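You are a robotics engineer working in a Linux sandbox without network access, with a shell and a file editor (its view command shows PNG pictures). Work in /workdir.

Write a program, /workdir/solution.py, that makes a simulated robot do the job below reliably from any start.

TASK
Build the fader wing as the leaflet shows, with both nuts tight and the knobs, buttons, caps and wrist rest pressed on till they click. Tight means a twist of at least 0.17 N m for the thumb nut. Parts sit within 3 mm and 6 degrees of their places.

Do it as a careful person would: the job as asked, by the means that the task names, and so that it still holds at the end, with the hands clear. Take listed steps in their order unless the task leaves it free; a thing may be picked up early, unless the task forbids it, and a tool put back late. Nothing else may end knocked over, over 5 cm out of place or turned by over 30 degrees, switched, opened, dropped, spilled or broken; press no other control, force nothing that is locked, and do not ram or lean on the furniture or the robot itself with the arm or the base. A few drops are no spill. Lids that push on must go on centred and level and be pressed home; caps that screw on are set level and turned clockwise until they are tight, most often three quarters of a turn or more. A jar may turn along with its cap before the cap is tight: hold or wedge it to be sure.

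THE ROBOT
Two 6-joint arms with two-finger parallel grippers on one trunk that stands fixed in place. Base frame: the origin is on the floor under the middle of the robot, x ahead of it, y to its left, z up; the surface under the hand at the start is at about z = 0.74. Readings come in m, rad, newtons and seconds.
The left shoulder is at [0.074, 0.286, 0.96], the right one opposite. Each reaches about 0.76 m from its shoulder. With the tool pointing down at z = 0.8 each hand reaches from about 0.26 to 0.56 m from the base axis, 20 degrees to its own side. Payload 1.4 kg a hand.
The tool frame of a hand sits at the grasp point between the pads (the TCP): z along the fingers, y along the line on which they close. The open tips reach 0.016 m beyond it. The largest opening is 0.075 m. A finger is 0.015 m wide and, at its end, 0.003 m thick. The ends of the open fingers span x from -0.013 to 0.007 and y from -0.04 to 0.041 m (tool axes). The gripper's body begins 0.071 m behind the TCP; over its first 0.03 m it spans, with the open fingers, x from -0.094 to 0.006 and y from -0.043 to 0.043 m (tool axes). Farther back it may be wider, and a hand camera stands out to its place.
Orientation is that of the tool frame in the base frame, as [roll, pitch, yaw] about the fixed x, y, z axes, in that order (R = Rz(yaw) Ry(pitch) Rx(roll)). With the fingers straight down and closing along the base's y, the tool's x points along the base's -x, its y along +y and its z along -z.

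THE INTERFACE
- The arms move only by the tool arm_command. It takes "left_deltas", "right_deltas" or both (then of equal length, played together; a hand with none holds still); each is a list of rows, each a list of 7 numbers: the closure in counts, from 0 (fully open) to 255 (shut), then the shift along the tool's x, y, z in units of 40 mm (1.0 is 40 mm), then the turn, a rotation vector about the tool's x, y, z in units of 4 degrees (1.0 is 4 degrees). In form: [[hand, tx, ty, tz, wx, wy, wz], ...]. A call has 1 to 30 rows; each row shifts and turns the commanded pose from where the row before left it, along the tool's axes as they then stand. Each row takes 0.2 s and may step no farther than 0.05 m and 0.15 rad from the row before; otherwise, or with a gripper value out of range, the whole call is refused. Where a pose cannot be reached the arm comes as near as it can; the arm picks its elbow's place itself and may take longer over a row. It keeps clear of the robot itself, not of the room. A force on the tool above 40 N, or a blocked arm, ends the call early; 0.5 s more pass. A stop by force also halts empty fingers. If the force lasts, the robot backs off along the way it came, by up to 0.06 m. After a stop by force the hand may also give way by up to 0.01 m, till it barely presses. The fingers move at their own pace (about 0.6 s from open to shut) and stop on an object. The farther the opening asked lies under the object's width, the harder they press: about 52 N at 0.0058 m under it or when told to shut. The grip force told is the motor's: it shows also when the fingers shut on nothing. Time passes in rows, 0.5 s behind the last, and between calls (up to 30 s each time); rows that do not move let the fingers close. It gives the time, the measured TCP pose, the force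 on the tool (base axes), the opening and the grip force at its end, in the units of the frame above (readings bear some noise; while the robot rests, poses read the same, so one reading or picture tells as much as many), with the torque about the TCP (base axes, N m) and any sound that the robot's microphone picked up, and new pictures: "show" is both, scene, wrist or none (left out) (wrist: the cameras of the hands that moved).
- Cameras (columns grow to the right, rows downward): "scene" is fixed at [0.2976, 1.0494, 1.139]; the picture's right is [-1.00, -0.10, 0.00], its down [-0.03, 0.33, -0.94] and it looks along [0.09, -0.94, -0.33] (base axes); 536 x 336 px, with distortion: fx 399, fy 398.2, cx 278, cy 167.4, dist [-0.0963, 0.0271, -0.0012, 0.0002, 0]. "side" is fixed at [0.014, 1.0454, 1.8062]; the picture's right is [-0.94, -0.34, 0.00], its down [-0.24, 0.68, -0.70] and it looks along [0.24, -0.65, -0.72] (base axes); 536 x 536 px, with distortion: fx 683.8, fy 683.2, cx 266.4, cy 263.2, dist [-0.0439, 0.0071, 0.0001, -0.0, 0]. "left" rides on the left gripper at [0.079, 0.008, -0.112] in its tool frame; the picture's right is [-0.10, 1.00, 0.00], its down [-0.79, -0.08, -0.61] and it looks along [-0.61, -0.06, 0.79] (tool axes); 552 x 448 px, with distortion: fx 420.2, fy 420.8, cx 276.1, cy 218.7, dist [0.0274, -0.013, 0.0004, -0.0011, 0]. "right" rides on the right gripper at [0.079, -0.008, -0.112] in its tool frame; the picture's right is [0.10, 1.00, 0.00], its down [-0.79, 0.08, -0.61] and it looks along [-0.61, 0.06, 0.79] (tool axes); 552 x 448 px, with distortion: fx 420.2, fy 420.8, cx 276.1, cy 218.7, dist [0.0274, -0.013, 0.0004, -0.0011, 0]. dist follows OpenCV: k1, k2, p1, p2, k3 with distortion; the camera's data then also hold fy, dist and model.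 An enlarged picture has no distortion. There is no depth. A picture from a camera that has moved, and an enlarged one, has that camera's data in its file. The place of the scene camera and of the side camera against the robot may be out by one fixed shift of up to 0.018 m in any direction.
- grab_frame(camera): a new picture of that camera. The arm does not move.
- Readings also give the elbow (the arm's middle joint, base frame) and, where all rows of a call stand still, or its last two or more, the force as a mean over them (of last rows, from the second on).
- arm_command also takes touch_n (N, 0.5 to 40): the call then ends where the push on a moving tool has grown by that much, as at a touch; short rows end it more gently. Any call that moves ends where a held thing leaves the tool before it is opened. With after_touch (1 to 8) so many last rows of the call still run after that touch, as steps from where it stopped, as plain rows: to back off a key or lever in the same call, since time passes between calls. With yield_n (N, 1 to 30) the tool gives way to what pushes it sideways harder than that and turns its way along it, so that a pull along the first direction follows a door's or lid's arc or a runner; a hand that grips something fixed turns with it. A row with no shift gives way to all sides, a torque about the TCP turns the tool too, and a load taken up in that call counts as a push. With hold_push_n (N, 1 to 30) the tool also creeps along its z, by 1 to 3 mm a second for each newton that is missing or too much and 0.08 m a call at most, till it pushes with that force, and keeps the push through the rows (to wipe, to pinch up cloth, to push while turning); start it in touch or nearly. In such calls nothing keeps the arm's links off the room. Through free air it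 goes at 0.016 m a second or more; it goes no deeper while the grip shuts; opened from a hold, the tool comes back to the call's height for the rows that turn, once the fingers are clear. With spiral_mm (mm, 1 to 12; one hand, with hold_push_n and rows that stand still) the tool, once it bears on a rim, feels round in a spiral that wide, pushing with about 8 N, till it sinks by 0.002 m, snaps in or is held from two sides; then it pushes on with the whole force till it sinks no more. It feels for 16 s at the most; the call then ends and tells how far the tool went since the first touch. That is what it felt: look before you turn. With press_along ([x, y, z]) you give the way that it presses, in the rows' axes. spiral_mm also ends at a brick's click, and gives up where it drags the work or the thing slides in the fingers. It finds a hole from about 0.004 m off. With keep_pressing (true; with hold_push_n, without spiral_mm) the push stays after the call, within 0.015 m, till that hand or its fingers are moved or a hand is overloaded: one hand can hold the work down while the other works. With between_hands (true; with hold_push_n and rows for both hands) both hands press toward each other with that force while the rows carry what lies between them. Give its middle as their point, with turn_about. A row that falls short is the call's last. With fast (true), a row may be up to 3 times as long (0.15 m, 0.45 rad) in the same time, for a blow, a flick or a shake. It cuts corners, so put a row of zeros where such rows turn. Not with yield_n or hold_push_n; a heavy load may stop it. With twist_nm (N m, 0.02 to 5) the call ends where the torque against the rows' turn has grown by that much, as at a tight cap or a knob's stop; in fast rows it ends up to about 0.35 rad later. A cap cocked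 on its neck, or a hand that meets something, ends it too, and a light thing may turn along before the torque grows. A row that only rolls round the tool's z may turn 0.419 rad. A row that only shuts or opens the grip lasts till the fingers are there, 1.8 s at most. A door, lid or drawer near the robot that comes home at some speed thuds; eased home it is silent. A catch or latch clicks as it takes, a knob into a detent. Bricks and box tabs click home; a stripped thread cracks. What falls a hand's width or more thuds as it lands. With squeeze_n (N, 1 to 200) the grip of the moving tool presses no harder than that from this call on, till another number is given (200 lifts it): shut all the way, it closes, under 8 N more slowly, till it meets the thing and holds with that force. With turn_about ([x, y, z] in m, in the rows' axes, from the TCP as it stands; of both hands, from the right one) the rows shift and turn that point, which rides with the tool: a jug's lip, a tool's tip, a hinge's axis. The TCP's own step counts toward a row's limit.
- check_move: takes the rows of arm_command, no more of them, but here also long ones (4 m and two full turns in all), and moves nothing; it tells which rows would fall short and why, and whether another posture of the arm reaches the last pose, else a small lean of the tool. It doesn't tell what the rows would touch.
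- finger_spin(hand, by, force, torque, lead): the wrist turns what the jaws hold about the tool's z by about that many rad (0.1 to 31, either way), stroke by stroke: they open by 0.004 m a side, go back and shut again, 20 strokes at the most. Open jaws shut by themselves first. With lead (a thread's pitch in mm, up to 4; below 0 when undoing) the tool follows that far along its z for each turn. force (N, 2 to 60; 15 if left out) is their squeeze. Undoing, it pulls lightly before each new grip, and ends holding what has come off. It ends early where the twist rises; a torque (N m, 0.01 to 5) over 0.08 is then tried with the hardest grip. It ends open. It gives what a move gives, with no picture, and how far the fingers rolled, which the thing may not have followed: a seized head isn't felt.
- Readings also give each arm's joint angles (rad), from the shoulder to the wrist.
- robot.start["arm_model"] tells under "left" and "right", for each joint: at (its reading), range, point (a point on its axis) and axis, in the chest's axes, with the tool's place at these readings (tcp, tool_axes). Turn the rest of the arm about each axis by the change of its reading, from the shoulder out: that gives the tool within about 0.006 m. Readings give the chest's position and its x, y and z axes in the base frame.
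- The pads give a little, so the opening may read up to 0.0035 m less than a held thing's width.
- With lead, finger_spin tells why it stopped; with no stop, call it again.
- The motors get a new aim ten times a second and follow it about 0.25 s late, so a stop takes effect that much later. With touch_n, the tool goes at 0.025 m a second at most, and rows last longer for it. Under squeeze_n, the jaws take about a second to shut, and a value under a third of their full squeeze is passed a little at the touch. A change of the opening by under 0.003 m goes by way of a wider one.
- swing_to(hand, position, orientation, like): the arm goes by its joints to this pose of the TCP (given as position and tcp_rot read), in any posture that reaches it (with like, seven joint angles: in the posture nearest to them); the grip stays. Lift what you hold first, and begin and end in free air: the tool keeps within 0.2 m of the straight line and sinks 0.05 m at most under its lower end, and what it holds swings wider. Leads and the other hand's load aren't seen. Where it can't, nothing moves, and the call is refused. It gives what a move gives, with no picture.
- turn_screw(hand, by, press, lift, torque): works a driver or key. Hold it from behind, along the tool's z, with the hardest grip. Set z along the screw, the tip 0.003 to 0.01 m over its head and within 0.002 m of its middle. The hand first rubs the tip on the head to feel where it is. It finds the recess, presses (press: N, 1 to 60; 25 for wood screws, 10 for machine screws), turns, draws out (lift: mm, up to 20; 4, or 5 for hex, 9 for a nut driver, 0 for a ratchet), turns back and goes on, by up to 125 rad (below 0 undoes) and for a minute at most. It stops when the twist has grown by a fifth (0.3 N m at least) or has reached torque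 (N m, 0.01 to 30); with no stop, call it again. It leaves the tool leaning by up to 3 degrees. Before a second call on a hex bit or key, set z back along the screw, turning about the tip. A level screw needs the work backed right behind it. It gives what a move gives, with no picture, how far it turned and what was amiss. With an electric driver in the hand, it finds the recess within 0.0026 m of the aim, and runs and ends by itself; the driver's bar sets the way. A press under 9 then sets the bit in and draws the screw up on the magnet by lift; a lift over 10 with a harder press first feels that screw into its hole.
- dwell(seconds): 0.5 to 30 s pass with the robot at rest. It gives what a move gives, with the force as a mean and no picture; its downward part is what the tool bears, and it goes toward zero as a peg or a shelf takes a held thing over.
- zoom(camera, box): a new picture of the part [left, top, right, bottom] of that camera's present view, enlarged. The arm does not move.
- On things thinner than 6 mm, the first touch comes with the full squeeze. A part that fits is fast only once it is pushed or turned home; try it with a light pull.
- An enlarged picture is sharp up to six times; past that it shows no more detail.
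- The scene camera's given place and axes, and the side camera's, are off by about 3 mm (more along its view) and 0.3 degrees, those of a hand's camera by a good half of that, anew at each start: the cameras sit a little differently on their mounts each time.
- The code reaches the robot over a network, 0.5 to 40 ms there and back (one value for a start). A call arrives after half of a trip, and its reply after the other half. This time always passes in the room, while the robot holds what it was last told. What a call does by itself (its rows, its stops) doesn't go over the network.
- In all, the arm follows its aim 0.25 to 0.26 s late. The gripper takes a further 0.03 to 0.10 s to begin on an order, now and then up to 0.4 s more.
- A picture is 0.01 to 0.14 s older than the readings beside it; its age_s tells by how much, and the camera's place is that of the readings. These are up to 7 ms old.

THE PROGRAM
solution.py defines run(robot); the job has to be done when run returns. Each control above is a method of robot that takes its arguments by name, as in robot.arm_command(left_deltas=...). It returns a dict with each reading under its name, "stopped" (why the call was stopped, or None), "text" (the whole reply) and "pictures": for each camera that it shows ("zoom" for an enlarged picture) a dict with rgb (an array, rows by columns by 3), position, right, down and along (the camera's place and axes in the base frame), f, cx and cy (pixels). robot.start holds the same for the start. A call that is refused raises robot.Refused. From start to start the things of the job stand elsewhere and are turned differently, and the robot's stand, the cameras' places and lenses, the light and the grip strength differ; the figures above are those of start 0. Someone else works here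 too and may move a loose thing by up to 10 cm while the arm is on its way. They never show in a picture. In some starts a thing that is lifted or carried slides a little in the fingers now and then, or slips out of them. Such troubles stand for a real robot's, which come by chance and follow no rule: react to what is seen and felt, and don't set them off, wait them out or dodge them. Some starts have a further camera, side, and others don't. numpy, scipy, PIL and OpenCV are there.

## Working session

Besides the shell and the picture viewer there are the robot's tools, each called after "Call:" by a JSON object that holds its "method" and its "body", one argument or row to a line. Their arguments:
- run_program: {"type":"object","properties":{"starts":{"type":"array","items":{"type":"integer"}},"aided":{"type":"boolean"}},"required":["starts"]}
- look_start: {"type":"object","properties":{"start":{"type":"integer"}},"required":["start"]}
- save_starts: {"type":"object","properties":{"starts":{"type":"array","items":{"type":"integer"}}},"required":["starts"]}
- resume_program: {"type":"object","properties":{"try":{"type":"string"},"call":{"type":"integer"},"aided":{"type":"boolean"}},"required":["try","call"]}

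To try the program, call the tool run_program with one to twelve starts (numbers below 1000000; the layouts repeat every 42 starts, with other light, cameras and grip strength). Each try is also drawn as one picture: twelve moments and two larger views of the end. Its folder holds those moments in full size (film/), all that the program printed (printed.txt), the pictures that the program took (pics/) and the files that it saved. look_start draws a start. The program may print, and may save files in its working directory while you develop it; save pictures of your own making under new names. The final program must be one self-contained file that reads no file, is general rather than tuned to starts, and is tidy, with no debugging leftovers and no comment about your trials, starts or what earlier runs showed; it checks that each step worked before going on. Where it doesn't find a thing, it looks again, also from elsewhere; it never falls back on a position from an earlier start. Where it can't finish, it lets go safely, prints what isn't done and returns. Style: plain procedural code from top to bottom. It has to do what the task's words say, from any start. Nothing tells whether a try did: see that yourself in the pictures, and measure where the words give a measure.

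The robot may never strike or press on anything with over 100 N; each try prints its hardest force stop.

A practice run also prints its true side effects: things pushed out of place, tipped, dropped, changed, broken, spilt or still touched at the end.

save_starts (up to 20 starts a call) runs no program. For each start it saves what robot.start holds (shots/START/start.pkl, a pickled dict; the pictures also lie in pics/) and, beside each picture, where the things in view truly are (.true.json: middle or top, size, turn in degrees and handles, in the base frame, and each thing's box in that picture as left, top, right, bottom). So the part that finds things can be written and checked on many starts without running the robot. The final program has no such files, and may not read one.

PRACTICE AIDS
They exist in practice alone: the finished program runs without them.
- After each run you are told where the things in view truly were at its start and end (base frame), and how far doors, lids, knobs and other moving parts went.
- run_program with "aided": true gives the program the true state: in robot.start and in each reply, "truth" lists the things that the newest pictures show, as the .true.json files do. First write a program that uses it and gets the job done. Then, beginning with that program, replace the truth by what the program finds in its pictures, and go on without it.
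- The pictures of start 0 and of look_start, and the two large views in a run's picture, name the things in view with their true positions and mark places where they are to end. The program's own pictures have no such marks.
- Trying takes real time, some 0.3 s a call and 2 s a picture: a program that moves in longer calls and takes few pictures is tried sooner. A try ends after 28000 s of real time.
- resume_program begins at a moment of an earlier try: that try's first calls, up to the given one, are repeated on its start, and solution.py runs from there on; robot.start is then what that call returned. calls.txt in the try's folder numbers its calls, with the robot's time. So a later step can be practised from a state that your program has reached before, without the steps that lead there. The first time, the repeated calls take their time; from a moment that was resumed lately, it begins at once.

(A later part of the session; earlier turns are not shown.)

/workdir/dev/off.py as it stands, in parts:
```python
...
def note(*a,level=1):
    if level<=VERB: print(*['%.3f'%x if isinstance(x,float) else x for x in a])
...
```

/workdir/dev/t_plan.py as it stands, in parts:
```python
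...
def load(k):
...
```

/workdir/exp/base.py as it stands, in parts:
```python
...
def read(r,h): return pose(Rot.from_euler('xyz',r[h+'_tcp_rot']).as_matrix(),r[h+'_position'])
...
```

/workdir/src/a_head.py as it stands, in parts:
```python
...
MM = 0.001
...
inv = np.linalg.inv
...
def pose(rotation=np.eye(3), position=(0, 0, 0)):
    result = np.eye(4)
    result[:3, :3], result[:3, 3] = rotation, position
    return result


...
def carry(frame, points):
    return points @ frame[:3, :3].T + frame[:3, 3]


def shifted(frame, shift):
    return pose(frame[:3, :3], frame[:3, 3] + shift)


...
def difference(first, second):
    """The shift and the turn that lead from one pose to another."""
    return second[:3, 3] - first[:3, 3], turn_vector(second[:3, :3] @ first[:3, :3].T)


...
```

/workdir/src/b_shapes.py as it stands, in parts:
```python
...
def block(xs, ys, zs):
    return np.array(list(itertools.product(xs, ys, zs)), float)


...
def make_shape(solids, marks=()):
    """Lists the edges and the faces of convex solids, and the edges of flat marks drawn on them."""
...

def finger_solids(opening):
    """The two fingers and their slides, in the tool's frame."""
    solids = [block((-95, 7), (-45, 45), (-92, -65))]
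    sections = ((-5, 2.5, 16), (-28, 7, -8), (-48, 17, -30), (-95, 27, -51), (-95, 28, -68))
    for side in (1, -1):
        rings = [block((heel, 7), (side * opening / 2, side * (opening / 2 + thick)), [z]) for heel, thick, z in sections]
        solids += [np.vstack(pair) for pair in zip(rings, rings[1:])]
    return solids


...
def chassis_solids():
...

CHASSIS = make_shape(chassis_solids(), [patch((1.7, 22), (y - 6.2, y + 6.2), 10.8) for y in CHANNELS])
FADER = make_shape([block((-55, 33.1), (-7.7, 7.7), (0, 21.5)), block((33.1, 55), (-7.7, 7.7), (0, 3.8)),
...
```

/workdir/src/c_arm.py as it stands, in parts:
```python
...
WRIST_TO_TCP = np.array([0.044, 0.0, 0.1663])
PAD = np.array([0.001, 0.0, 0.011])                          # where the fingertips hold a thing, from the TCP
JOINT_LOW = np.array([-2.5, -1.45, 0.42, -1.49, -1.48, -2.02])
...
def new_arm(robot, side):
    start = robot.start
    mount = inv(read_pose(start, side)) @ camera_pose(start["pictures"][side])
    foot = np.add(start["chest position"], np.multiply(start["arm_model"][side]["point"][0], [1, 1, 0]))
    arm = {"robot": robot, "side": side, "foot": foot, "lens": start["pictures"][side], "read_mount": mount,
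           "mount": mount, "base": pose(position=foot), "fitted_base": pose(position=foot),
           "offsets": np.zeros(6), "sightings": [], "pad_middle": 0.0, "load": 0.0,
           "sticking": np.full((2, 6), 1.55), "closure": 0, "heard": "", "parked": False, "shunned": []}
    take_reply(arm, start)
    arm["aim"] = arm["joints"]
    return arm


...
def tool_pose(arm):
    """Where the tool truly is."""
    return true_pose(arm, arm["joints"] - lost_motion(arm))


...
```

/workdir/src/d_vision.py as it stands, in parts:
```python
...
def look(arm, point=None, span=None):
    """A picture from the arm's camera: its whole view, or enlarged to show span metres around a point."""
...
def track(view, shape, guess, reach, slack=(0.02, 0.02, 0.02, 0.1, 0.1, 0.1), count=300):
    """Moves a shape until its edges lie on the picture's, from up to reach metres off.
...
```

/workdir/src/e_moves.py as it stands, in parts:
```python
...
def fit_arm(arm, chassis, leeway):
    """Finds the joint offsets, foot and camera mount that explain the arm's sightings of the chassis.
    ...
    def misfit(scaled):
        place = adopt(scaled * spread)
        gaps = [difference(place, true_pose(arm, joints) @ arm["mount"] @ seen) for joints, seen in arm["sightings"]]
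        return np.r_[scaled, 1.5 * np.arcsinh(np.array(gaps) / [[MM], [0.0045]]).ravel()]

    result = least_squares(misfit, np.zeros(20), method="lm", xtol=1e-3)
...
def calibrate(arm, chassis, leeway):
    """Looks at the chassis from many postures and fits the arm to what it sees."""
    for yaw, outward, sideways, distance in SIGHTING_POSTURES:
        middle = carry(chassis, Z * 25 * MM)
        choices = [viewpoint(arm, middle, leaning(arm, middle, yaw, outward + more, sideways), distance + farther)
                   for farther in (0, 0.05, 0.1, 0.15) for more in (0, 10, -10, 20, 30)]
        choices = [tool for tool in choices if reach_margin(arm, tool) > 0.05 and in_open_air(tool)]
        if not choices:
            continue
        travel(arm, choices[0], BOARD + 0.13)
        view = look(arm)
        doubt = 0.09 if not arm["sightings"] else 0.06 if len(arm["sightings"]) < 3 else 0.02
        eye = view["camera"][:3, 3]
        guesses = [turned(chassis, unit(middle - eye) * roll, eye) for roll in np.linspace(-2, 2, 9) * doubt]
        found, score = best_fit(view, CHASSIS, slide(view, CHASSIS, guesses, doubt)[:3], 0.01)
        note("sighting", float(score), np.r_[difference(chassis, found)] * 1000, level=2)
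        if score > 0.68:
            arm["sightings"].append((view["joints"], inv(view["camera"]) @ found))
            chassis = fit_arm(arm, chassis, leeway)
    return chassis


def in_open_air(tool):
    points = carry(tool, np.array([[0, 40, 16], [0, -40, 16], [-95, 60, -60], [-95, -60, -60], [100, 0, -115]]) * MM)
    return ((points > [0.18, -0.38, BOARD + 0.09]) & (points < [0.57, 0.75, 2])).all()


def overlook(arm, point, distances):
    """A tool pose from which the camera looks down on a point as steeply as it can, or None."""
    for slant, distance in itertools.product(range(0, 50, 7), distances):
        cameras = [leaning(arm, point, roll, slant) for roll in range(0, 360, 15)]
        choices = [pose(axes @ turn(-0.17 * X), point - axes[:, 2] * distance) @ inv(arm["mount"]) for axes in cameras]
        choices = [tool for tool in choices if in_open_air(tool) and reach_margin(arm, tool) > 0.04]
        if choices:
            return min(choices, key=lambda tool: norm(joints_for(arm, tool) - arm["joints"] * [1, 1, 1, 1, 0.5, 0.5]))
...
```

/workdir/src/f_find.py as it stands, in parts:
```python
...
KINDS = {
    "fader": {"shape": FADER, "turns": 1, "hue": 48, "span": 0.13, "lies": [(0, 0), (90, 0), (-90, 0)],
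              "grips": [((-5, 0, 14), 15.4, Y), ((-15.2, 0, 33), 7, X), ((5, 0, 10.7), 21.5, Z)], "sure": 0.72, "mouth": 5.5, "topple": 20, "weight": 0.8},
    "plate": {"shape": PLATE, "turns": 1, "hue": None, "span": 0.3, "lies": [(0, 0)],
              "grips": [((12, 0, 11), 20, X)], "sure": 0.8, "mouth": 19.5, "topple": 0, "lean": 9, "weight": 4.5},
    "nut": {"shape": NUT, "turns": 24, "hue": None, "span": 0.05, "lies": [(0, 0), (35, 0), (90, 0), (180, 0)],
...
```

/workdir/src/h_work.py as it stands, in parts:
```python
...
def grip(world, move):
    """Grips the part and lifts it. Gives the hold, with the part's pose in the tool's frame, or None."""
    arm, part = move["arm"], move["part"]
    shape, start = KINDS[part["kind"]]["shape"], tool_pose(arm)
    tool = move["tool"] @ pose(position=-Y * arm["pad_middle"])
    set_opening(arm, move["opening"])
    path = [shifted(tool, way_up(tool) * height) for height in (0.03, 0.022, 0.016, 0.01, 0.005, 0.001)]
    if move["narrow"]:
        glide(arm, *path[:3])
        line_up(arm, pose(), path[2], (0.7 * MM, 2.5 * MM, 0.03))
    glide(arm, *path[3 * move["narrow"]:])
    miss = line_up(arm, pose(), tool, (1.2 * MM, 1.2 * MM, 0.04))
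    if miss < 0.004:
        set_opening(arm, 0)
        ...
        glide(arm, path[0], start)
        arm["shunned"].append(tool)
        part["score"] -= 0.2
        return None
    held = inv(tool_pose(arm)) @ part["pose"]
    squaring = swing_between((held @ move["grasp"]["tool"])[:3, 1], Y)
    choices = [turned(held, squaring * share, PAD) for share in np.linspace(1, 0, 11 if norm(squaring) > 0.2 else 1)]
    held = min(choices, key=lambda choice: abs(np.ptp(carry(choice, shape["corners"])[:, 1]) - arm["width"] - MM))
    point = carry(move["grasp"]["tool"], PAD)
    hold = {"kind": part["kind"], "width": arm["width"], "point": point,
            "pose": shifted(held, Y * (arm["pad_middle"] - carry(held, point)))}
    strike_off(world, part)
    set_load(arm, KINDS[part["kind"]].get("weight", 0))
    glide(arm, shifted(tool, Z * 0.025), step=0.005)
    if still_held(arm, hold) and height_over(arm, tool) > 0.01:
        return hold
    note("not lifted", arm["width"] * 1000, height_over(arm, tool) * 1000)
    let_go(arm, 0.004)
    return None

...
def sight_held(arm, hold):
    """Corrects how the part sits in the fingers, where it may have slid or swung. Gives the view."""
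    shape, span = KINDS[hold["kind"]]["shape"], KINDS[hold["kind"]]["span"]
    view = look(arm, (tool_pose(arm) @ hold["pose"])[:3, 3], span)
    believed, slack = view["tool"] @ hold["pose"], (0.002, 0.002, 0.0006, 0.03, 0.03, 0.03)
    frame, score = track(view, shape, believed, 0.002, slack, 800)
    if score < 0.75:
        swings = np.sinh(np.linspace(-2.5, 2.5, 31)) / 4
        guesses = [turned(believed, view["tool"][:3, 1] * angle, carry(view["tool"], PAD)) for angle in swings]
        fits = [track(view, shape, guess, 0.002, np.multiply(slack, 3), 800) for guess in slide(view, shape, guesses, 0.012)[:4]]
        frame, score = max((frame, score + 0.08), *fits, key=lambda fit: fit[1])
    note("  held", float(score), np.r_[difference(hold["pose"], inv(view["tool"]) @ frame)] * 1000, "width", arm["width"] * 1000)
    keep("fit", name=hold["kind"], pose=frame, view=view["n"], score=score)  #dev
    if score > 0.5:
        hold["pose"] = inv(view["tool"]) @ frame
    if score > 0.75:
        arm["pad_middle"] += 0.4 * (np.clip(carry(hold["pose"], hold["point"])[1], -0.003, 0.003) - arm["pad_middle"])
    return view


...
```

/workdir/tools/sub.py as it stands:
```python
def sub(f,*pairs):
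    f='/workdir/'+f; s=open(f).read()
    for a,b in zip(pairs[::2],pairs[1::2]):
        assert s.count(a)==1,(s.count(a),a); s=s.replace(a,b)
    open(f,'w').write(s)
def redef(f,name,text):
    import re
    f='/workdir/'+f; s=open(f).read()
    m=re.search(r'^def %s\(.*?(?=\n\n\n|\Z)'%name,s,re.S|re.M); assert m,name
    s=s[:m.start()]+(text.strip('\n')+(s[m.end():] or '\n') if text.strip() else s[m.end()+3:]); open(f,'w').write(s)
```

```bash
cd /workdir && cat src/f_find.py; cat dev/main.py dev/off.py
```

```text
# ---------------------------------------------------------------- the parts

# turns: how many times a part looks the same in a full turn. hue: its colour, in degrees.
# lies: how it may be tipped, in degrees about its x and y. grips: a point, the width there and the way of closing.
# mouth: how high above its seat it meets what guides it, in mm. topple: how far from upright it may be let go.
KINDS = {
    "fader": {"shape": FADER, "turns": 1, "hue": 48, "span": 0.13, "lies": [(0, 0), (90, 0), (-90, 0)],
              "grips": [((-5, 0, 14), 15.4, Y), ((-15.2, 0, 33), 7, X), ((5, 0, 10.7), 21.5, Z)], "sure": 0.72, "mouth": 5.5, "topple": 20, "weight": 0.8},
    "plate": {"shape": PLATE, "turns": 1, "hue": None, "span": 0.3, "lies": [(0, 0)],
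              "grips": [((12, 0, 11), 20, X)], "sure": 0.8, "mouth": 19.5, "topple": 0, "lean": 9, "weight": 4.5},
    "nut": {"shape": NUT, "turns": 24, "hue": None, "span": 0.05, "lies": [(0, 0), (35, 0), (90, 0), (180, 0)],
            "grips": [((0, 0, 11.5), 22, Y), ((0, 0, 8.5), 17, Z)], "sure": 0.7, "mouth": 17, "topple": 22, "lean": 5, "short": 8},
    "button": {"shape": BUTTON, "turns": 4, "hue": 171, "span": 0.05, "lies": [(0, 0), (45, 0), (90, 0)],
               "grips": [((0, 0, 7.5), 16, Y), ((0, 0, 6.5), 13, Z)], "sure": 0.7, "mouth": 6.5, "topple": 28},
    **{colour + " knob": {"shape": KNOB, "turns": 24, "hue": hue, "span": 0.05, "lies": [(0, 0), (35, 0), (90, 0), (180, 0)],
                          "grips": [((0, 0, 10.5), 15.8, Y), ((0, 0, 9.5), 19, Z)], "sure": 0.7, "mouth": 11.8, "topple": 24}
       for colour, hue in (("red", 2), ("yellow", 46), ("green", 127), ("blue", 222))},
    "cap": {"shape": CAP, "turns": 2, "hue": None, "span": 0.05, "lies": [(0, 0), (45, 0), (0, 25), (90, 0), (0, 90)],
            "grips": [((0, 0, 8), 13, Y), ((0, 0, 8), 24, X), ((0, 0, 7), 14, Z)], "sure": 0.88, "mouth": 11, "topple": 25},
    "wrist rest": {"shape": REST, "turns": 2, "hue": None, "span": 0.3, "lies": [(0, 0), (0, 22), (0, 90)],
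                   "grips": [((0, 0, 16), 26, X), ((7, 0, 10.5), 21, Z)], "sure": 0.85, "mouth": 12.3, "topple": 36, "lean": 9, "short": 4, "weight": 0.8},
}
BOXES = ("button", "cap", "wrist rest")
SEATS = [*(("fader", (-30.6, y, 10.7)) for y in CHANNELS), ("plate", (15, 0, 32.5)),
         ("nut", (-20, 90, 35)), ("nut", (-20, -90, 35)), *(("button", (63, y, 36.5)) for y in CHANNELS),
         *((colour + " knob", (99, y, 36.5)) for colour, y in zip(("red", "yellow", "green", "blue"), CHANNELS)),
         *(("cap", (-45.8, y, 36.5)) for y in CHANNELS), ("wrist rest", (-111.2, 0, 20.3))]
MAP_CORNER, MAP_SIZE = np.array([0.0, -0.8]), np.array([900, 1700])


def middle_of(shape, frame=np.eye(4)):
    return carry(frame, (shape["corners"].min(0) + shape["corners"].max(0)) / 2)


def surface_points(shape, frame):
    return carry(frame, np.vstack([shape["corners"], shape["ends"].mean(1)]))


def fixed_things(world):
    return [(CHASSIS["solids"], world["chassis"]),
            *((KINDS[kind]["shape"]["solids"], world["chassis"] @ seat) for kind, seat in world["fitted"])]


def loose_things(world, but=None):
    return [(KINDS[part["kind"]]["shape"]["solids"], part["pose"]) for part in world["parts"] if part is not but]


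def height_map(world, things=()):
    """For each square millimetre of the bench, how high the things on it reach."""
    heights = np.full(MAP_SIZE[::-1], TABLE, np.float32)
    things = [(ROBOT_STAND, pose()), (BENCH, world["bench"]), *fixed_things(world), *things]
    solids = [carry(frame, solid * MM) for solids, frame in things for solid in solids]
    for solid in sorted(solids, key=lambda solid: solid[:, 2].max()):
        cells = np.rint((solid[:, :2] - MAP_CORNER) / MM).astype(np.int32)
        cv2.fillConvexPoly(heights, cv2.convexHull(cells), float(solid[:, 2].max()))
    return heights


def map_at(heights, points):
    cells = np.clip(np.rint((points[..., :2] - MAP_CORNER) / MM), 0, MAP_SIZE - 1).astype(int)
    return heights[cells[..., 1], cells[..., 0]]


def clearance(heights, points):
    return (points[:, 2] - map_at(heights, points)).min()


def map_ground(world):
    world["ground"] = cv2.erode(height_map(world), np.ones((7, 7)))


def on_chassis(world, point):
    return (np.abs(carry(inv(world["chassis"]), point)[:2]) < [0.125, 0.119]).all()


def parts_of(world, kind):
    return [part for part in world["parts"] if part["kind"] == kind]


def strike_off(world, part):
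    world["parts"] = [other for other in world["parts"] if other is not part]


def still_needed(world, kind):
    return sum(name == kind for name, _ in SEATS[len(world["fitted"]):])


def sought(world, kind):
    """Whether a part of this kind is missing from the list, or is on it with doubts."""
    return sum(part["score"] > KINDS[kind]["sure"] for part in parts_of(world, kind)) < still_needed(world, kind)


# ---------------------------------------------------------------- finding the parts

def stand(world, view, shape, frame):
    """Slides a shape along the line of sight until it rests on what lies beneath it."""
    for _ in range(2):
        sight = middle_of(shape, frame) - view["camera"][:3, 3]
        frame = shifted(frame, -sight / min(sight[2], -0.02) * clearance(world["ground"], surface_points(shape, frame)))
    return frame


def mark_evidence(view, shape, frame):
    samples, ways = outline(view, shape, frame, among=shape["drawn"])
    if len(samples) < 6 or abs(unit(view["camera"][:3, 3] - middle_of(shape, frame)) @ frame[:3, 2]) < 0.3:
        return 0.0
    reach = max(2, 0.5 * MM * view["f"] / norm(frame[:3, 3] - view["camera"][:3, 3]))
    return np.mean(find_edges(view, carry(frame, samples), ways @ frame[:3, :3].T, reach)[2] > 0.4) - 0.4


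def refit(world, view, kind, guess, reach):
    """Fits a part that rests on the bench, lying flat unless it clearly leans. Gives its pose and a score."""
    shape = KINDS[kind]["shape"]
    free = track(view, shape, guess, reach, (0.01, 0.01, 0.003, 0.3, 0.3, 0.3))[0]
    free, score = track(view, shape, stand(world, view, shape, free), reach / 3, (0.005, 0.005, 0.001, 0.2, 0.2, 0.2))
    if KINDS[kind]["turns"] > 4:
        free = free @ pose(turn(Z * (heading(free[2]) - np.pi / 2)))
    axis = np.abs(free[2, :3]).argmax()
    lean = np.cross(free[:3, axis] * np.sign(free[2, axis]), Z)
    beneath = map_at(world["ground"], carry(free, shape["corners"])[:, None] + post(0, 0, 7, [0]) * MM)
    fits = [(free, score - (0.06 if np.ptp(beneath) > 0.003 else 0.2))]
    if norm(lean) < 0.3:
        flat = stand(world, view, shape, turned(free, unit(lean) * np.arcsin(norm(lean)), middle_of(shape, free)))
        fits.append(track(view, shape, flat, reach / 3, (0.005, 0.005, 0.001, 0.002, 0.002, 0.2)))
    frame, score = max(fits, key=lambda fit: fit[1])
    mask = silhouette(view, shape["solids"], frame)
    if kind in BOXES:
        flipped = turned(frame, frame[:3, 0] * np.pi, middle_of(shape, frame))
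        if mark_evidence(view, shape, flipped) > mark_evidence(view, shape, frame) + 0.1:
            frame = flipped
        marked = max(mark_evidence(view, shape, frame), 0)
        score += 0.25 * marked * (kind == "cap") - 0.3 * max(0.8 - weakest_side(view, shape, frame), 0)
        score -= 3 * max(printed_share(view, mask, frame) - 0.03 - 0.2 * marked, 0)
    return frame, (score + 0.05 * (frame[2, 2] > 0.99)) * coloured_as(view, kind, mask)


def weakest_side(view, shape, frame):
    """The least share of a box's outline that is found along any one of its sides."""
    samples, ways = outline(view, shape, frame, 1000, ~shape["drawn"])
    if len(samples) < 12:
        return 0.0
    found = find_edges(view, carry(frame, samples), ways @ frame[:3, :3].T, 2)[2] > 0
    sides = np.c_[samples < shape["corners"].min(0) + 2 * MM, samples > shape["corners"].max(0) - 2 * MM].T
    return min([1, *(found[side].mean() for side in sides if side.sum() > 7)])


def printed_share(view, mask, frame):
    """The share of the masked pixels that lie in thin dark strokes, as on a label."""
    size = int(2.5 * MM * view["f"] / norm(frame[:3, 3] - view["camera"][:3, 3])) + 2
    level = cv2.GaussianBlur(view["rgb"][..., 2], (0, 0), 1)
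    strokes = cv2.morphologyEx(level, cv2.MORPH_BLACKHAT, np.ones((size, size))) > 0.15 * level + 15
    return np.sum(strokes & cv2.erode(np.uint8(mask), np.ones((size, size)))) / (mask.sum() + 1)


def hue_share(view, mask, hue):
    """The share of the masked pixels that have this hue."""
    if "hsv" not in view:
        view["hsv"] = cv2.cvtColor(view["rgb"].astype(np.float32), cv2.COLOR_RGB2HSV)
    hues, strength, _ = view["hsv"][mask & ~view["covered"]].T
    return np.sum((np.abs((hues - hue + 180) % 360 - 180) < 24) & (strength > (0.45 if hue < 90 else 0.25))) / (len(hues) + 1)


def coloured_as(view, kind, mask):
    if KINDS[kind]["hue"] is not None:
        return hue_share(view, mask, KINDS[kind]["hue"]) > (-1 if kind == "fader" else 0.4)
    if kind == "wrist rest":
        return mask.any() and np.median(view["rgb"][mask]) < 0.6 * np.percentile(view["rgb"], 85)
    if kind == "cap" and np.sum(view["rgb"][mask] @ [1, 0, -1]) < 0:
        return False
    return max(hue_share(view, mask, hue) for hue in (2, 46, 127, 171, 222)) < 0.6


def landmark(kind):
    """The point by which a part is found: its middle, or a fader's motor."""
    return np.array([45.6, 0, 12]) * MM if kind == "fader" else middle_of(KINDS[kind]["shape"])


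def recognise(world, view, kind, point, yaws=None):
    """Tries the ways in which a part may lie with its landmark at a point. Gives a pose and a score."""
    shape, turns, span = (KINDS[kind][key] for key in ("shape", "turns", "span"))
    fits = []
    for lie in KINDS[kind]["lies"]:
        every = np.radians(np.arange(0, 360 / (turns if sum(lie) % 180 == 0 else 1), 4 if span > 0.1 else 15))
        rotations = [turn(Z * yaw) @ turn(np.radians([*lie, 0])) for yaw in (every if yaws is None else yaws)]
        guesses = [stand(world, view, shape, pose(rotation, point - rotation @ landmark(kind))) for rotation in rotations]
        fits += [refit(world, view, kind, facing_out(world, kind, guess), 0.0015 + span / 80)
                 for guess in slide(view, shape, guesses, 0.04 if span > 0.2 else 0.009)[:3]]
    return max(fits, key=lambda fit: fit[1])


def facing_out(world, kind, frame):
    """A box on its side is taken to point away from the board, as one that toppled off it does, till it shows otherwise."""
    place = carry(inv(world["bench"]), frame[:3, 3]) * [1, 1, 0]
    outward = world["bench"][:3, :3] @ (place - np.clip(place, [-0.13, -0.37, 0], [0.13, 0.37, 0]))
    if kind in BOXES and frame[2, 2] < 0.3 and frame[:3, 2] @ outward < 0:
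        return turned(frame, frame[:3, 0] * np.pi, middle_of(KINDS[kind]["shape"], frame))
    return frame


def from_above(world, view):
    """A view redrawn as seen from above: the picture, its points and which of them show open bench."""
    steps = np.arange(-250, 251) * MM
    points = on_level(view, view["centre"] - [0, 60], BOARD + 0.004) + np.stack(np.meshgrid(steps, steps, 0), -1)[:, :, 0]
    pixels = project(view, points).astype(np.float32)
    shown = cv2.remap(np.uint8(~view["covered"]), pixels, None, cv2.INTER_NEAREST)
    shown &= (map_at(world["ground"], points) < BOARD + 0.038) & (points[..., 0] > world["bench"][0, 3] - 0.215)
    return cv2.remap(view["rgb"], pixels, None, cv2.INTER_LINEAR), points, cv2.erode(shown, np.ones((5, 5)))


def closed_outlines(world, view, least):
    """The points that have edges all around them, as a small part has, the clearest first."""
    picture, points, shown = from_above(world, view)
    maps, total = edge_maps(picture), 0
    for k in range(16):
        ends = np.rint(16 + np.outer([5, 15], turn(Z * k * np.pi / 8)[:2, 0])).astype(int)
        total += np.log(np.clip(cv2.dilate(maps[k % 8] * shown, cv2.line(np.zeros((33, 33), np.uint8), *ends, 1)), 0.02, 0.4))
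    score = cv2.GaussianBlur(np.exp(total / 16), (0, 0), 2) * shown
    peaks = (score == cv2.dilate(score, np.ones((15, 15)))) & (score > least)
    return points[peaks][np.argsort(-score[peaks])]


def bars(world, view):
    """The middle and the heading of each long dark bar."""
    picture, points, shown = from_above(world, view)
    level = np.log(cv2.medianBlur(picture.max(2), 5) + np.float32(25))
    darker = cv2.morphologyEx(np.where(shown, level, level[shown > 0].max(initial=0)), cv2.MORPH_BLACKHAT, np.ones((45, 45)))
    found = []
    for least in (0.25, 0.5):
        mask = cv2.morphologyEx(np.uint8(darker > least) & shown, cv2.MORPH_OPEN, np.ones((11, 11)))
        for contour in cv2.findContours(mask, cv2.RETR_EXTERNAL, cv2.CHAIN_APPROX_SIMPLE)[0]:
            (column, row), sides, angle = cv2.minAreaRect(contour)
            if 90 < max(sides) < 240 and min(sides) < 48:
                found.append((points[int(row), int(column)], (angle + 90 * (sides[0] > sides[1])) * DEGREE))
    return found


def explained(world, view, thorough):
    """The pixels that show known things. A thorough search also looks on the chassis."""
    things = [(solids, frame) for solids, frame in fixed_things(world)
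              if not thorough or np.ptp(solids[0][:, 0]) < 200] + loose_things(world)
    mask = sum((silhouette(view, *thing) for thing in things), np.zeros(view["covered"].shape, np.uint8))
    return cv2.dilate(mask, np.ones((7, 7))) > 0


def disc(view, point, radius):
    return silhouette(view, [lathe([(radius, 0)], sides=12)], pose(position=point))


def enter_part(world, view, kind, frame, score):
    """Lists a part that fits well and is in full view. Gives the places that deserve another look."""
    shape = KINDS[kind]["shape"]
    frame = stand(world, view, shape, frame)
    middle = middle_of(shape, frame)
    shown = in_view(view, carry(frame, np.vstack([shape["solids"][0], *shape["marks"]]) * MM)).mean()
    note("  fit", kind, float(score), float(shown), middle * 1000, "tilt", int(np.degrees(np.arccos(np.clip(frame[2, 2], -1, 1)))), level=1 if score > 0.6 else 2)
    others = [middle_of(KINDS[part["kind"]]["shape"], part["pose"]) for part in world["parts"]]
    least = KINDS[kind]["sure"] if on_chassis(world, middle) else 0.58
    if score < least or middle[0] < world["bench"][0, 3] - 0.21 or any(norm(other - middle) < 0.011 for other in others):
        return []
    if shown < (0.5 if norm(project(view, middle) - view["centre"] + [0, 70]) < 50 else 0.85):
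        return [middle] * bool(score > KINDS[kind]["sure"] - 0.1)
    world["parts"].append({"kind": kind, "pose": frame, "score": score})
    keep("part", name=kind, pose=frame, view=view["n"], score=score)  #dev
    if len(parts_of(world, kind)) > still_needed(world, kind):
        strike_off(world, min(parts_of(world, kind), key=lambda part: part["score"]))
    return []


def examine(world, arm, view, kinds, thorough):
    """Lists the missing parts of these kinds that a view shows. Gives the places that deserve another look."""
    def wanted(kind):
        return kind in kinds and sought(world, kind)

    def new(point):
        return not explained(world, view, thorough)[disc(view, point, 2)].any()

    doubts = []
    if wanted("plate"):
        beside = {**view, "covered": view["covered"] | explained(world, view, thorough)}
        found = search_view(beside, PLATE, np.arange(-180, 180, 5) if thorough else np.arange(-15, 16, 5))[0]
        doubts += enter_part(world, view, "plate", *refit(world, view, "plate", found, 0.003))
    for point, yaw in bars(world, view):
        if wanted("wrist rest") and new(point):
            found = recognise(world, view, "wrist rest", point, yaw + np.radians([-2, 0, 2, 178, 180, 182]))
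            doubts += enter_part(world, view, "wrist rest", *found)
    points = closed_outlines(world, view, 0.12 if thorough else 0.18)
    for point in points:
        if wanted("fader") and hue_share(view, disc(view, point, 11), KINDS["fader"]["hue"]) > 0.02 and new(point):
            found, score = recognise(world, view, "fader", point)
            if score > 0.55:
                close = look(arm, middle_of(FADER, found), 0.14)
                doubts += enter_part(world, close, "fader", *recognise(world, close, "fader", point))
    for point in points:
        middle = disc(view, point, 6)
        likely = [kind for kind in KINDS if wanted(kind) and KINDS[kind]["span"] < 0.1 and coloured_as(view, kind, middle)]
        if likely and new(point) and not view["covered"][middle].any():
            close = look(arm, point, 0.05)
            fits = [(kind, *recognise(world, close, kind, point)) for kind in likely]
            doubts += enter_part(world, close, *max(fits, key=lambda fit: fit[2]))
    return doubts


def survey(world, kinds, start, thorough):
    """Looks over the bench, outward from a starting point, until no part of these kinds is missing."""
    unseen = carry(world["bench"], block(range(-190, 280, 10), range(-600, 480, 10), [0]) * MM)
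    unseen = unseen[map_at(world["ground"], unseen) < BOARD + (0.038 if thorough else 0.001)]
    doubts, visited = [], [Z]
    while (len(unseen) or doubts) and any(sought(world, kind) for kind in kinds):
        if doubts:
            point = doubts.pop()
            if norm(visited - point, axis=1).min() < 0.02:
                continue
        else:
            point = unseen[norm(unseen - start, axis=1).argmin()]
            around = unseen[norm(unseen - point, axis=1) < (0.11 if thorough else 0.17)]
            point = around[norm(around - around.mean(0), axis=1).argmin()]
        visited.append(point)
        unseen = unseen[norm(unseen - point, axis=1) > 0.035]
        arm = take_arm(world, "left" if point[1] > 0 else "right")
        tool = overlook(arm, point, [0.26, 0.3, 0.22, 0.35] if thorough else [0.33, 0.29, 0.37, 0.25])
        if tool is not None:
            arm["closure"] = 0
            travel(arm, tool, BOARD + 0.13)
            view = look(arm)
            note("survey", arm["side"], point * 1000, len(unseen))
            doubts += examine(world, arm, view, kinds, thorough)
            seen = np.all([in_view(view, unseen + corner) for corner in post(0, 0, 13, [8]) * MM], axis=0)
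            unseen = unseen[~seen | (unit(view["camera"][:3, 3] - unseen)[:, 2] < 0.7)]


LIMIT=55; TRIES=8
def snapshot(world):
    keep('state',world={k:({a:b for a,b in v.items() if a not in('robot','reply','lens')} if k in('left','right') else v) for k,v in world.items() if k not in('ground','assembly')})
def run(robot):
    robot=Recorder(robot); DEV['tag']='cal'; t0=_tm.time(); cv2.setNumThreads(1)
    world=set_up(robot)
    note('PARTS',len(world['parts']),[k for k in KINDS if sought(world,k)],'cpu',_tm.process_time())
    for kind,place in SEATS:
        snapshot(world); note('==== SEAT',len(world['fitted']),kind,'t',world['left']['reply']['time_s'],'cpu',_tm.process_time(),'wall',_tm.time()-t0,'MB',__import__('resource').getrusage(0).ru_maxrss//1000)
        if _os.path.exists('/workdir/STOP') or _tm.time()-t0>LIMIT*60: note('STOPPED'); break
        try: ok=fit_next_part(world)
        except Exception:
            import traceback; note('CRASH',traceback.format_exc()); ok=False
        if not ok:
            note('FAILED',kind); print('failed',kind)
            if kind=='plate': return
            world['fitted'].append((kind,pose(position=np.array(place)*MM)))
    for s in('left','right'): park(world[s])
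# offline helpers: exec(open('/workdir/dev/off.py').read())
import os
os.environ['OMP_NUM_THREADS']=os.environ['OPENBLAS_NUM_THREADS']='1'
import glob,pickle,sys,time,json
for _f in sorted(glob.glob('/workdir/src/*.py'))+['/workdir/dev/hooks.py']: exec(compile(open(_f).read(),_f,'exec'))
def note(*a,level=1):
    if level<=VERB: print(*['%.3f'%x if isinstance(x,float) else x for x in a])
def keep(*a,**k): pass
VERB=0
def rundir(r): return r if '/' in str(r) else sorted(glob.glob('/workdir/runs/%s*'%r))[0]
def records(r):
    out=[]
    with open(rundir(r)+'/log.pkl','rb') as f:
        while True:
            try: out.append(pickle.load(f))
            except (EOFError,pickle.UnpicklingError): break
    F=sorted(glob.glob(rundir(r)+'/pics/*_zoom.png'),key=lambda f:int(os.path.basename(f).split('_')[0])); V=[e for e in out if e['kind']=='view']
    for e,f in zip(V,F[-len(V):] if len(F)>len(V)+1 else F): e['file']=f
    return out
def load_view(r,e):
    v=dict(e['view']); v['rgb']=cv2.imread(e['file'])[:,:,::-1].copy(); v['tag']=e['tag']; v['file']=e['file']; v['truth']=e['truth']
    v['covered']=silhouette(v,finger_solids(v['width']/MM-.5),v['tool']); return v
def views(r,tag=''): return [load_view(r,e) for e in records(r) if e['kind']=='view' and tag in e['tag']]
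def draw(v,items=(),sc=1,text='',gamma=.75):
    im=cv2.resize((255*(v['rgb'][:,:,::-1]/255.)**gamma).astype(np.uint8),None,fx=sc,fy=sc,interpolation=cv2.INTER_CUBIC if sc>=1 else cv2.INTER_AREA)
    for shape,T in items:
        P,W=outline(v,shape,T,1500)
        if not len(P): continue
        P=carry(T,P); a,g,w=find_edges(v,P,W@T[:3,:3].T,2)
        for u,dd,ww in zip(project(v,P),g,w): cv2.circle(im,tuple(((u+.5)*sc*16-8).astype(int)),8,(0,255,255) if ww>0 and abs(dd)<1.2 else (255,0,255),-1,cv2.LINE_AA,4)
    cv2.putText(im,'%s %s'%(v.get('n',''),text),(3,13),cv2.FONT_HERSHEY_SIMPLEX,.45,(0,255,255),1)
    return im
def mont(ims,cols,out='a'):
    h=max(i.shape[0] for i in ims);w=max(i.shape[1] for i in ims)
    M=np.zeros((-(-len(ims)//cols)*h,cols*w,3),np.uint8)
    for k,i in enumerate(ims): M[k//cols*h:k//cols*h+i.shape[0],k%cols*w:k%cols*w+i.shape[1]]=i if i.ndim==3 else i[...,None]
    cv2.imwrite('/workdir/view/%s.png'%out,M)
def fitparams(fn,P,V,fixed=(),reaches=(8,6,4,3,2.5,2.5),slack=(.02,.02,.02,.1,.1,.1),hold=.5):
    names=[k for k in P if k not in fixed]
    for reach in reaches:
        So,Ma=fn(P); m=make_shape(So,Ma); V0=np.vstack(list(So)+list(Ma)); D=[]
        for k in names:
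            So,Ma=fn({**P,k:P[k]+.01}); D.append((np.vstack(list(So)+list(Ma))-V0)/.01*MM)
        D=np.stack(D,2); A=np.eye(len(names))*hold*reach**2; b=np.zeros(len(names)); sc=[]
        for v in V:
            d=norm(v['T'][:3,3]-v['camera'][:3,3])/v['f']
            v['T'],s=track(v,m,v['T'],(reach+2)*d,slack,1000); sc.append(s); T=v['T']
            Q,W=outline(v,m,T,2000); e,f=v['dev_edge']; Q=carry(T,Q)
            a,g,w=find_edges(v,Q,W@T[:3,:3].T,reach); G=pixel_rates(v,Q,a); W=np.sqrt(w/(1+(g/(reach*.4))**2)**2)
            Dp=D[m['index'][e,0]]*f[:,None,None]+D[m['index'][e,1]]*(1-f[:,None,None])
            J=np.c_[G,np.cross(Q-Q.mean(0),G)]*W[:,None]; K=np.einsum('ij,ijk->ik',G@T[:3,:3],Dp)*W[:,None]
            K-=J@np.linalg.lstsq(J,K,rcond=1e-4)[0]; A+=K.T@K; b+=K.T@(g*W)
        for k,dx in zip(names,np.linalg.solve(A,b)): P[k]+=dx
    print({k:round(float(v),2) for k,v in P.items()}); print([round(float(s),2) for s in sc])
    return make_shape(*fn(P))
def oldviews(r,tag=''):
    L=pickle.load(open(rundir(r)+'/log.pkl','rb')); out=[]
    for e in L['log']:
        if e['kind']=='pic' and tag in e['tag'] and e['cam'] in('left','right') and 'dist' not in e['p']:
            p=e['p'];h=e['cam'];C=camera_pose(p);T=C@inv(inv(read_pose(L['start'],h))@camera_pose(L['start']['pictures'][h]))
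            v=dict(rgb=p['rgb'],f=p['f'],centre=np.array([p['cx'],p['cy']]),camera=C,tool=T,tag=e['tag'],n=e['n'],truth=L['start']['truth'])
            v['covered']=silhouette(v,finger_solids(e['r'][h+'_gripper_width']/MM-.5),T); out.append(v)
    return out
def worldof(r): return [e for e in records(r) if e['kind']=='world'][0]
R15=['015_start%d'%k for k in(0,2,4,5,6,11,16,18)]
```

```bash
cd /workdir && cp -r src /tmp/src_022 && cat > /tmp/e1.py <<'EOF'
exec(open('/workdir/tools/sub.py').read())
sub('src/b_shapes.py',
'''    sections = ((-5, 2.5, 16), (-28, 7, -8), (-48, 17, -30), (-95, 27, -51), (-95, 28, -68))
    for side in (1, -1):
        rings = [block((heel, 7), (side * opening / 2, side * (opening / 2 + thick)), [z]) for heel, thick, z in sections]
''','''    sections = ((-6.1, 2.9, 16), (-25.3, 7.2, -8), (-48, 17, -30), (-95, 27, -51), (-95, 28, -68))
    for side in (1, -1):
        rings = [block((heel, toe), (side * opening / 2, side * (opening / 2 + thick)), [z]) for heel, thick, z in sections]
''',
'def finger_solids(opening):','def finger_solids(opening, toe=6.5):',
'''CHASSIS = make_shape(chassis_solids()''','''OPEN_FINGERTIPS = {**make_shape(finger_solids(75.5, 5.7)[1::4]), "sharp": False}
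CHASSIS = make_shape(chassis_solids()''')
sub('src/c_arm.py','PAD = np.array([0.001, 0.0, 0.011])      ','PAD = np.array([0.0, 0.0, 0.011])        ',
'"sightings": [], "pad_middle": 0.0, "load"','"sightings": [], "tcp_seen": np.zeros((0, 3)), "load"')
sub('src/e_moves.py',
'''        return np.r_[scaled, 1.5 * np.arcsinh(np.array(gaps) / [[MM], [0.0045]]).ravel()]
''','''        return np.r_[scaled, 1.5 * np.arcsinh(np.array(gaps) / [[MM], [0.0045]]).ravel(),
                     carry(arm["mount"], arm["tcp_seen"]).ravel() / (0.25 * MM)]
''',
'''    """Looks at the chassis from many postures and fits the arm to what it sees."""
''','''    """Looks at the chassis from many postures and fits the arm to what it sees."""
    views = []
''',
'''        view = look(arm)
        doubt =''','''        views.append(view := look(arm))
        doubt =''',
'''            chassis = fit_arm(arm, chassis, leeway)
    return chassis
''','''            chassis = fit_arm(arm, chassis, leeway)
    sight_fingers(arm, views)
    return fit_arm(arm, chassis, leeway)


def sight_fingers(arm, views):
    """Notes where the camera sees the TCP, by the open fingertips, which alone stay dark through all of the views."""
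    view = {"rgb": np.max([view["rgb"] for view in views], axis=0), "f": views[0]["f"], "centre": views[0]["centre"],
            "camera": arm["mount"], "covered": np.zeros_like(views[0]["covered"])}
    seen = pose()
    for reach in (0.004, 0.001):
        seen, score = track(view, OPEN_FINGERTIPS, seen, reach, (0.003,) * 3 + (0.002,) * 3)
    note("fingers", float(score), np.r_[difference(pose(), seen)] * 1000)
    if score > 0.45:
        arm["tcp_seen"] = carry(inv(arm["mount"]), seen[:3, 3])
''')
sub('src/h_work.py',
'''    tool = move["tool"] @ pose(position=-Y * arm["pad_middle"])
''','',
'shape, start = KINDS[part["kind"]]["shape"], tool_pose(arm)','shape, start, tool = KINDS[part["kind"]]["shape"], tool_pose(arm), move["tool"]',
'''    point = carry(move["grasp"]["tool"], PAD)
    hold = {"kind": part["kind"], "width": arm["width"], "point": point,
            "pose": shifted(held, Y * (arm["pad_middle"] - carry(held, point)))}
''','''    hold = {"kind": part["kind"], "width": arm["width"], "pose": shifted(held, -Y * carry(held @ move["grasp"]["tool"], PAD))}
''',
'''    if score > 0.75:
        arm["pad_middle"] += 0.4 * (np.clip(carry(hold["pose"], hold["point"])[1], -0.003, 0.003) - arm["pad_middle"])
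''','')
EOF
python /tmp/e1.py && cat > /tmp/t1.py <<'EOF'
exec(open('/workdir/dev/off.py').read())
VERB=1
np.set_printoptions(precision=2,suppress=True)
for v in pickle.load(open('/tmp/fing.pkl','rb'))[-16:]:
    arm={'mount':v['camera']}; print(v['name'],end=' '); sight_fingers(arm,[v]); 
    arm={'mount':v['read']}; print('      read',end=' '); sight_fingers(arm,[v])
EOF
ls /tmp/fing.pkl && python /tmp/t1.py; cat dev/t_held.py; grep -n "0.0015 \* X" src/*.py
```

```text
/tmp/fing.pkl
022_start0l fingers 0.678 [-0.14 -0.8   0.02 -0.16  0.02  0.2 ]
      read fingers 0.678 [-0.91 -0.93  0.06 -0.14  0.01  0.18]
022_start0r fingers 0.655 [-0.22  1.41  0.97 -0.1   0.02  0.16]
      read fingers 0.655 [-0.01  2.93  0.1   0.06  0.02  0.02]
022_start1l fingers 0.683 [-1.22 -0.11 -0.01  0.3   0.01 -0.29]
      read fingers 0.683 [-5.83  0.13  4.17  0.27  0.01 -0.28]
022_start1r fingers 0.676 [ 1.43 -0.24 -0.43 -0.09  0.01  0.1 ]
      read fingers 0.670 [ 5.98  0.25 -4.49 -0.13  0.02  0.12]
22_start10l fingers 0.653 [-0.71 -0.7   0.82 -0.29 -0.01  0.31]
      read fingers 0.659 [-2.11 -0.31  3.01 -0.32  0.01  0.29]
22_start10r fingers 0.704 [-0.74  1.56 -0.07 -0.11 -0.    0.07]
      read fingers 0.704 [-1.97  1.27  1.11 -0.01 -0.01  0.01]
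22_start14l fingers 0.696 [-0.37 -0.79 -0.61 -0.06  0.01  0.09]
      read fingers 0.690 [-0.19 -1.77  0.2   0.1   0.03 -0.02]
22_start14r fingers 0.678 [ 0.18  0.87  3.28 -0.01  0.04  0.03]
      read fingers 0.678 [ 1.   -0.42  1.42  0.    0.04  0.04]
022_start3l fingers 0.686 [-0.98 -0.01 -1.12  0.03  0.   -0.08]
      read fingers 0.692 [-1.13  1.3  -0.71  0.15  0.02 -0.23]
022_start3r fingers 0.679 [ 0.82 -0.03  0.9   0.2  -0.   -0.15]
      read fingers 0.669 [ 0.48  0.41  2.71  0.31 -0.02 -0.26]
022_start4l fingers 0.694 [-0.93 -0.59 -1.41  0.22 -0.01 -0.15]
      read fingers 0.705 [ 0.6  -1.04 -0.99  0.3  -0.01 -0.21]
022_start4r fingers 0.684 [ 0.95  0.2  -0.95  0.15  0.   -0.13]
      read fingers 0.690 [ 1.99  0.25 -2.2   0.19  0.02 -0.18]
022_start7l fingers 0.680 [-0.7  -1.02 -1.58 -0.09 -0.02  0.08]
      read fingers 0.680 [ 1.44 -2.1  -2.7   0.08 -0.02 -0.02]
022_start7r fingers 0.667 [0.02 0.41 2.08 0.02 0.02 0.04]
      read fingers 0.667 [-1.56 -1.68  1.53 -0.01  0.03  0.1 ]
022_start9l fingers 0.701 [-0.31  0.96 -1.1   0.01  0.03 -0.1 ]
      read fingers 0.701 [ 0.09  0.58 -2.2   0.26  0.04 -0.28]
022_start9r fingers 0.672 [ 0.39 -1.26 -0.12  0.25  0.02 -0.27]
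      read fingers 0.684 [ 3.12 -0.57 -0.27  0.42  0.01 -0.45]
exec(open('/workdir/dev/off.py').read())
import re
def cases(run):
    R=records(run); V={e['n']:e for e in R if e['kind']=='view'}; F={f['view']:f for f in R if f['kind']=='fit' and f['name'] in KINDS}; first=False
    for l in open(rundir(run)+'/log.txt'):
        if '] grip' in l: first=True
        m=re.match(r'\[(\d+)\]   held (\S+) \[(.*)\]',l)
        if m:
            n=int(m[1]); d=np.array(m[3].split(),float)/1000; e=V[n]; T=inv(e['view']['tool'])@F[n]['pose']
            yield n,F[n]['name'],e,pose(turn(-d[3:])@T[:3,:3],T[:3,3]-d[:3]),d,float(m[2]),first; first=False
if __name__=='__main__':
  ims=[]; S={}
  for run in sorted(glob.glob('/workdir/runs/%s_start*'%sys.argv[1])):
    for n,kind,e,H,d,sc,first in cases(run):
        if not first: continue
        v=load_view(run,e); shape=KINDS[kind]['shape']; B=v['tool']@H
        T,s=track(v,shape,B,.002,(0.002, 0.002, 0.0006, 0.03, 0.03, 0.03),800); dd=np.r_[difference(H,inv(v['tool'])@T)]*1000
        S.setdefault(kind.split()[-1],[]).append(np.r_[s*100,dd])
        if s<.75: print(run[-7:],n,kind,'%.2f'%s,dd[[0,1,2,4]],'->',sc,(d*1000)[[0,2,4]]); ims.append(draw(v,[(shape,T)],.45,run[-2:]))
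  for k,a in S.items(): a=np.array(a); print(k,len(a),np.median(a,0),a.std(0))
  mont(ims[:20],5)
src/h_work.py:317:    return pose(axes, point - axes @ (PAD - 0.0015 * X))
```

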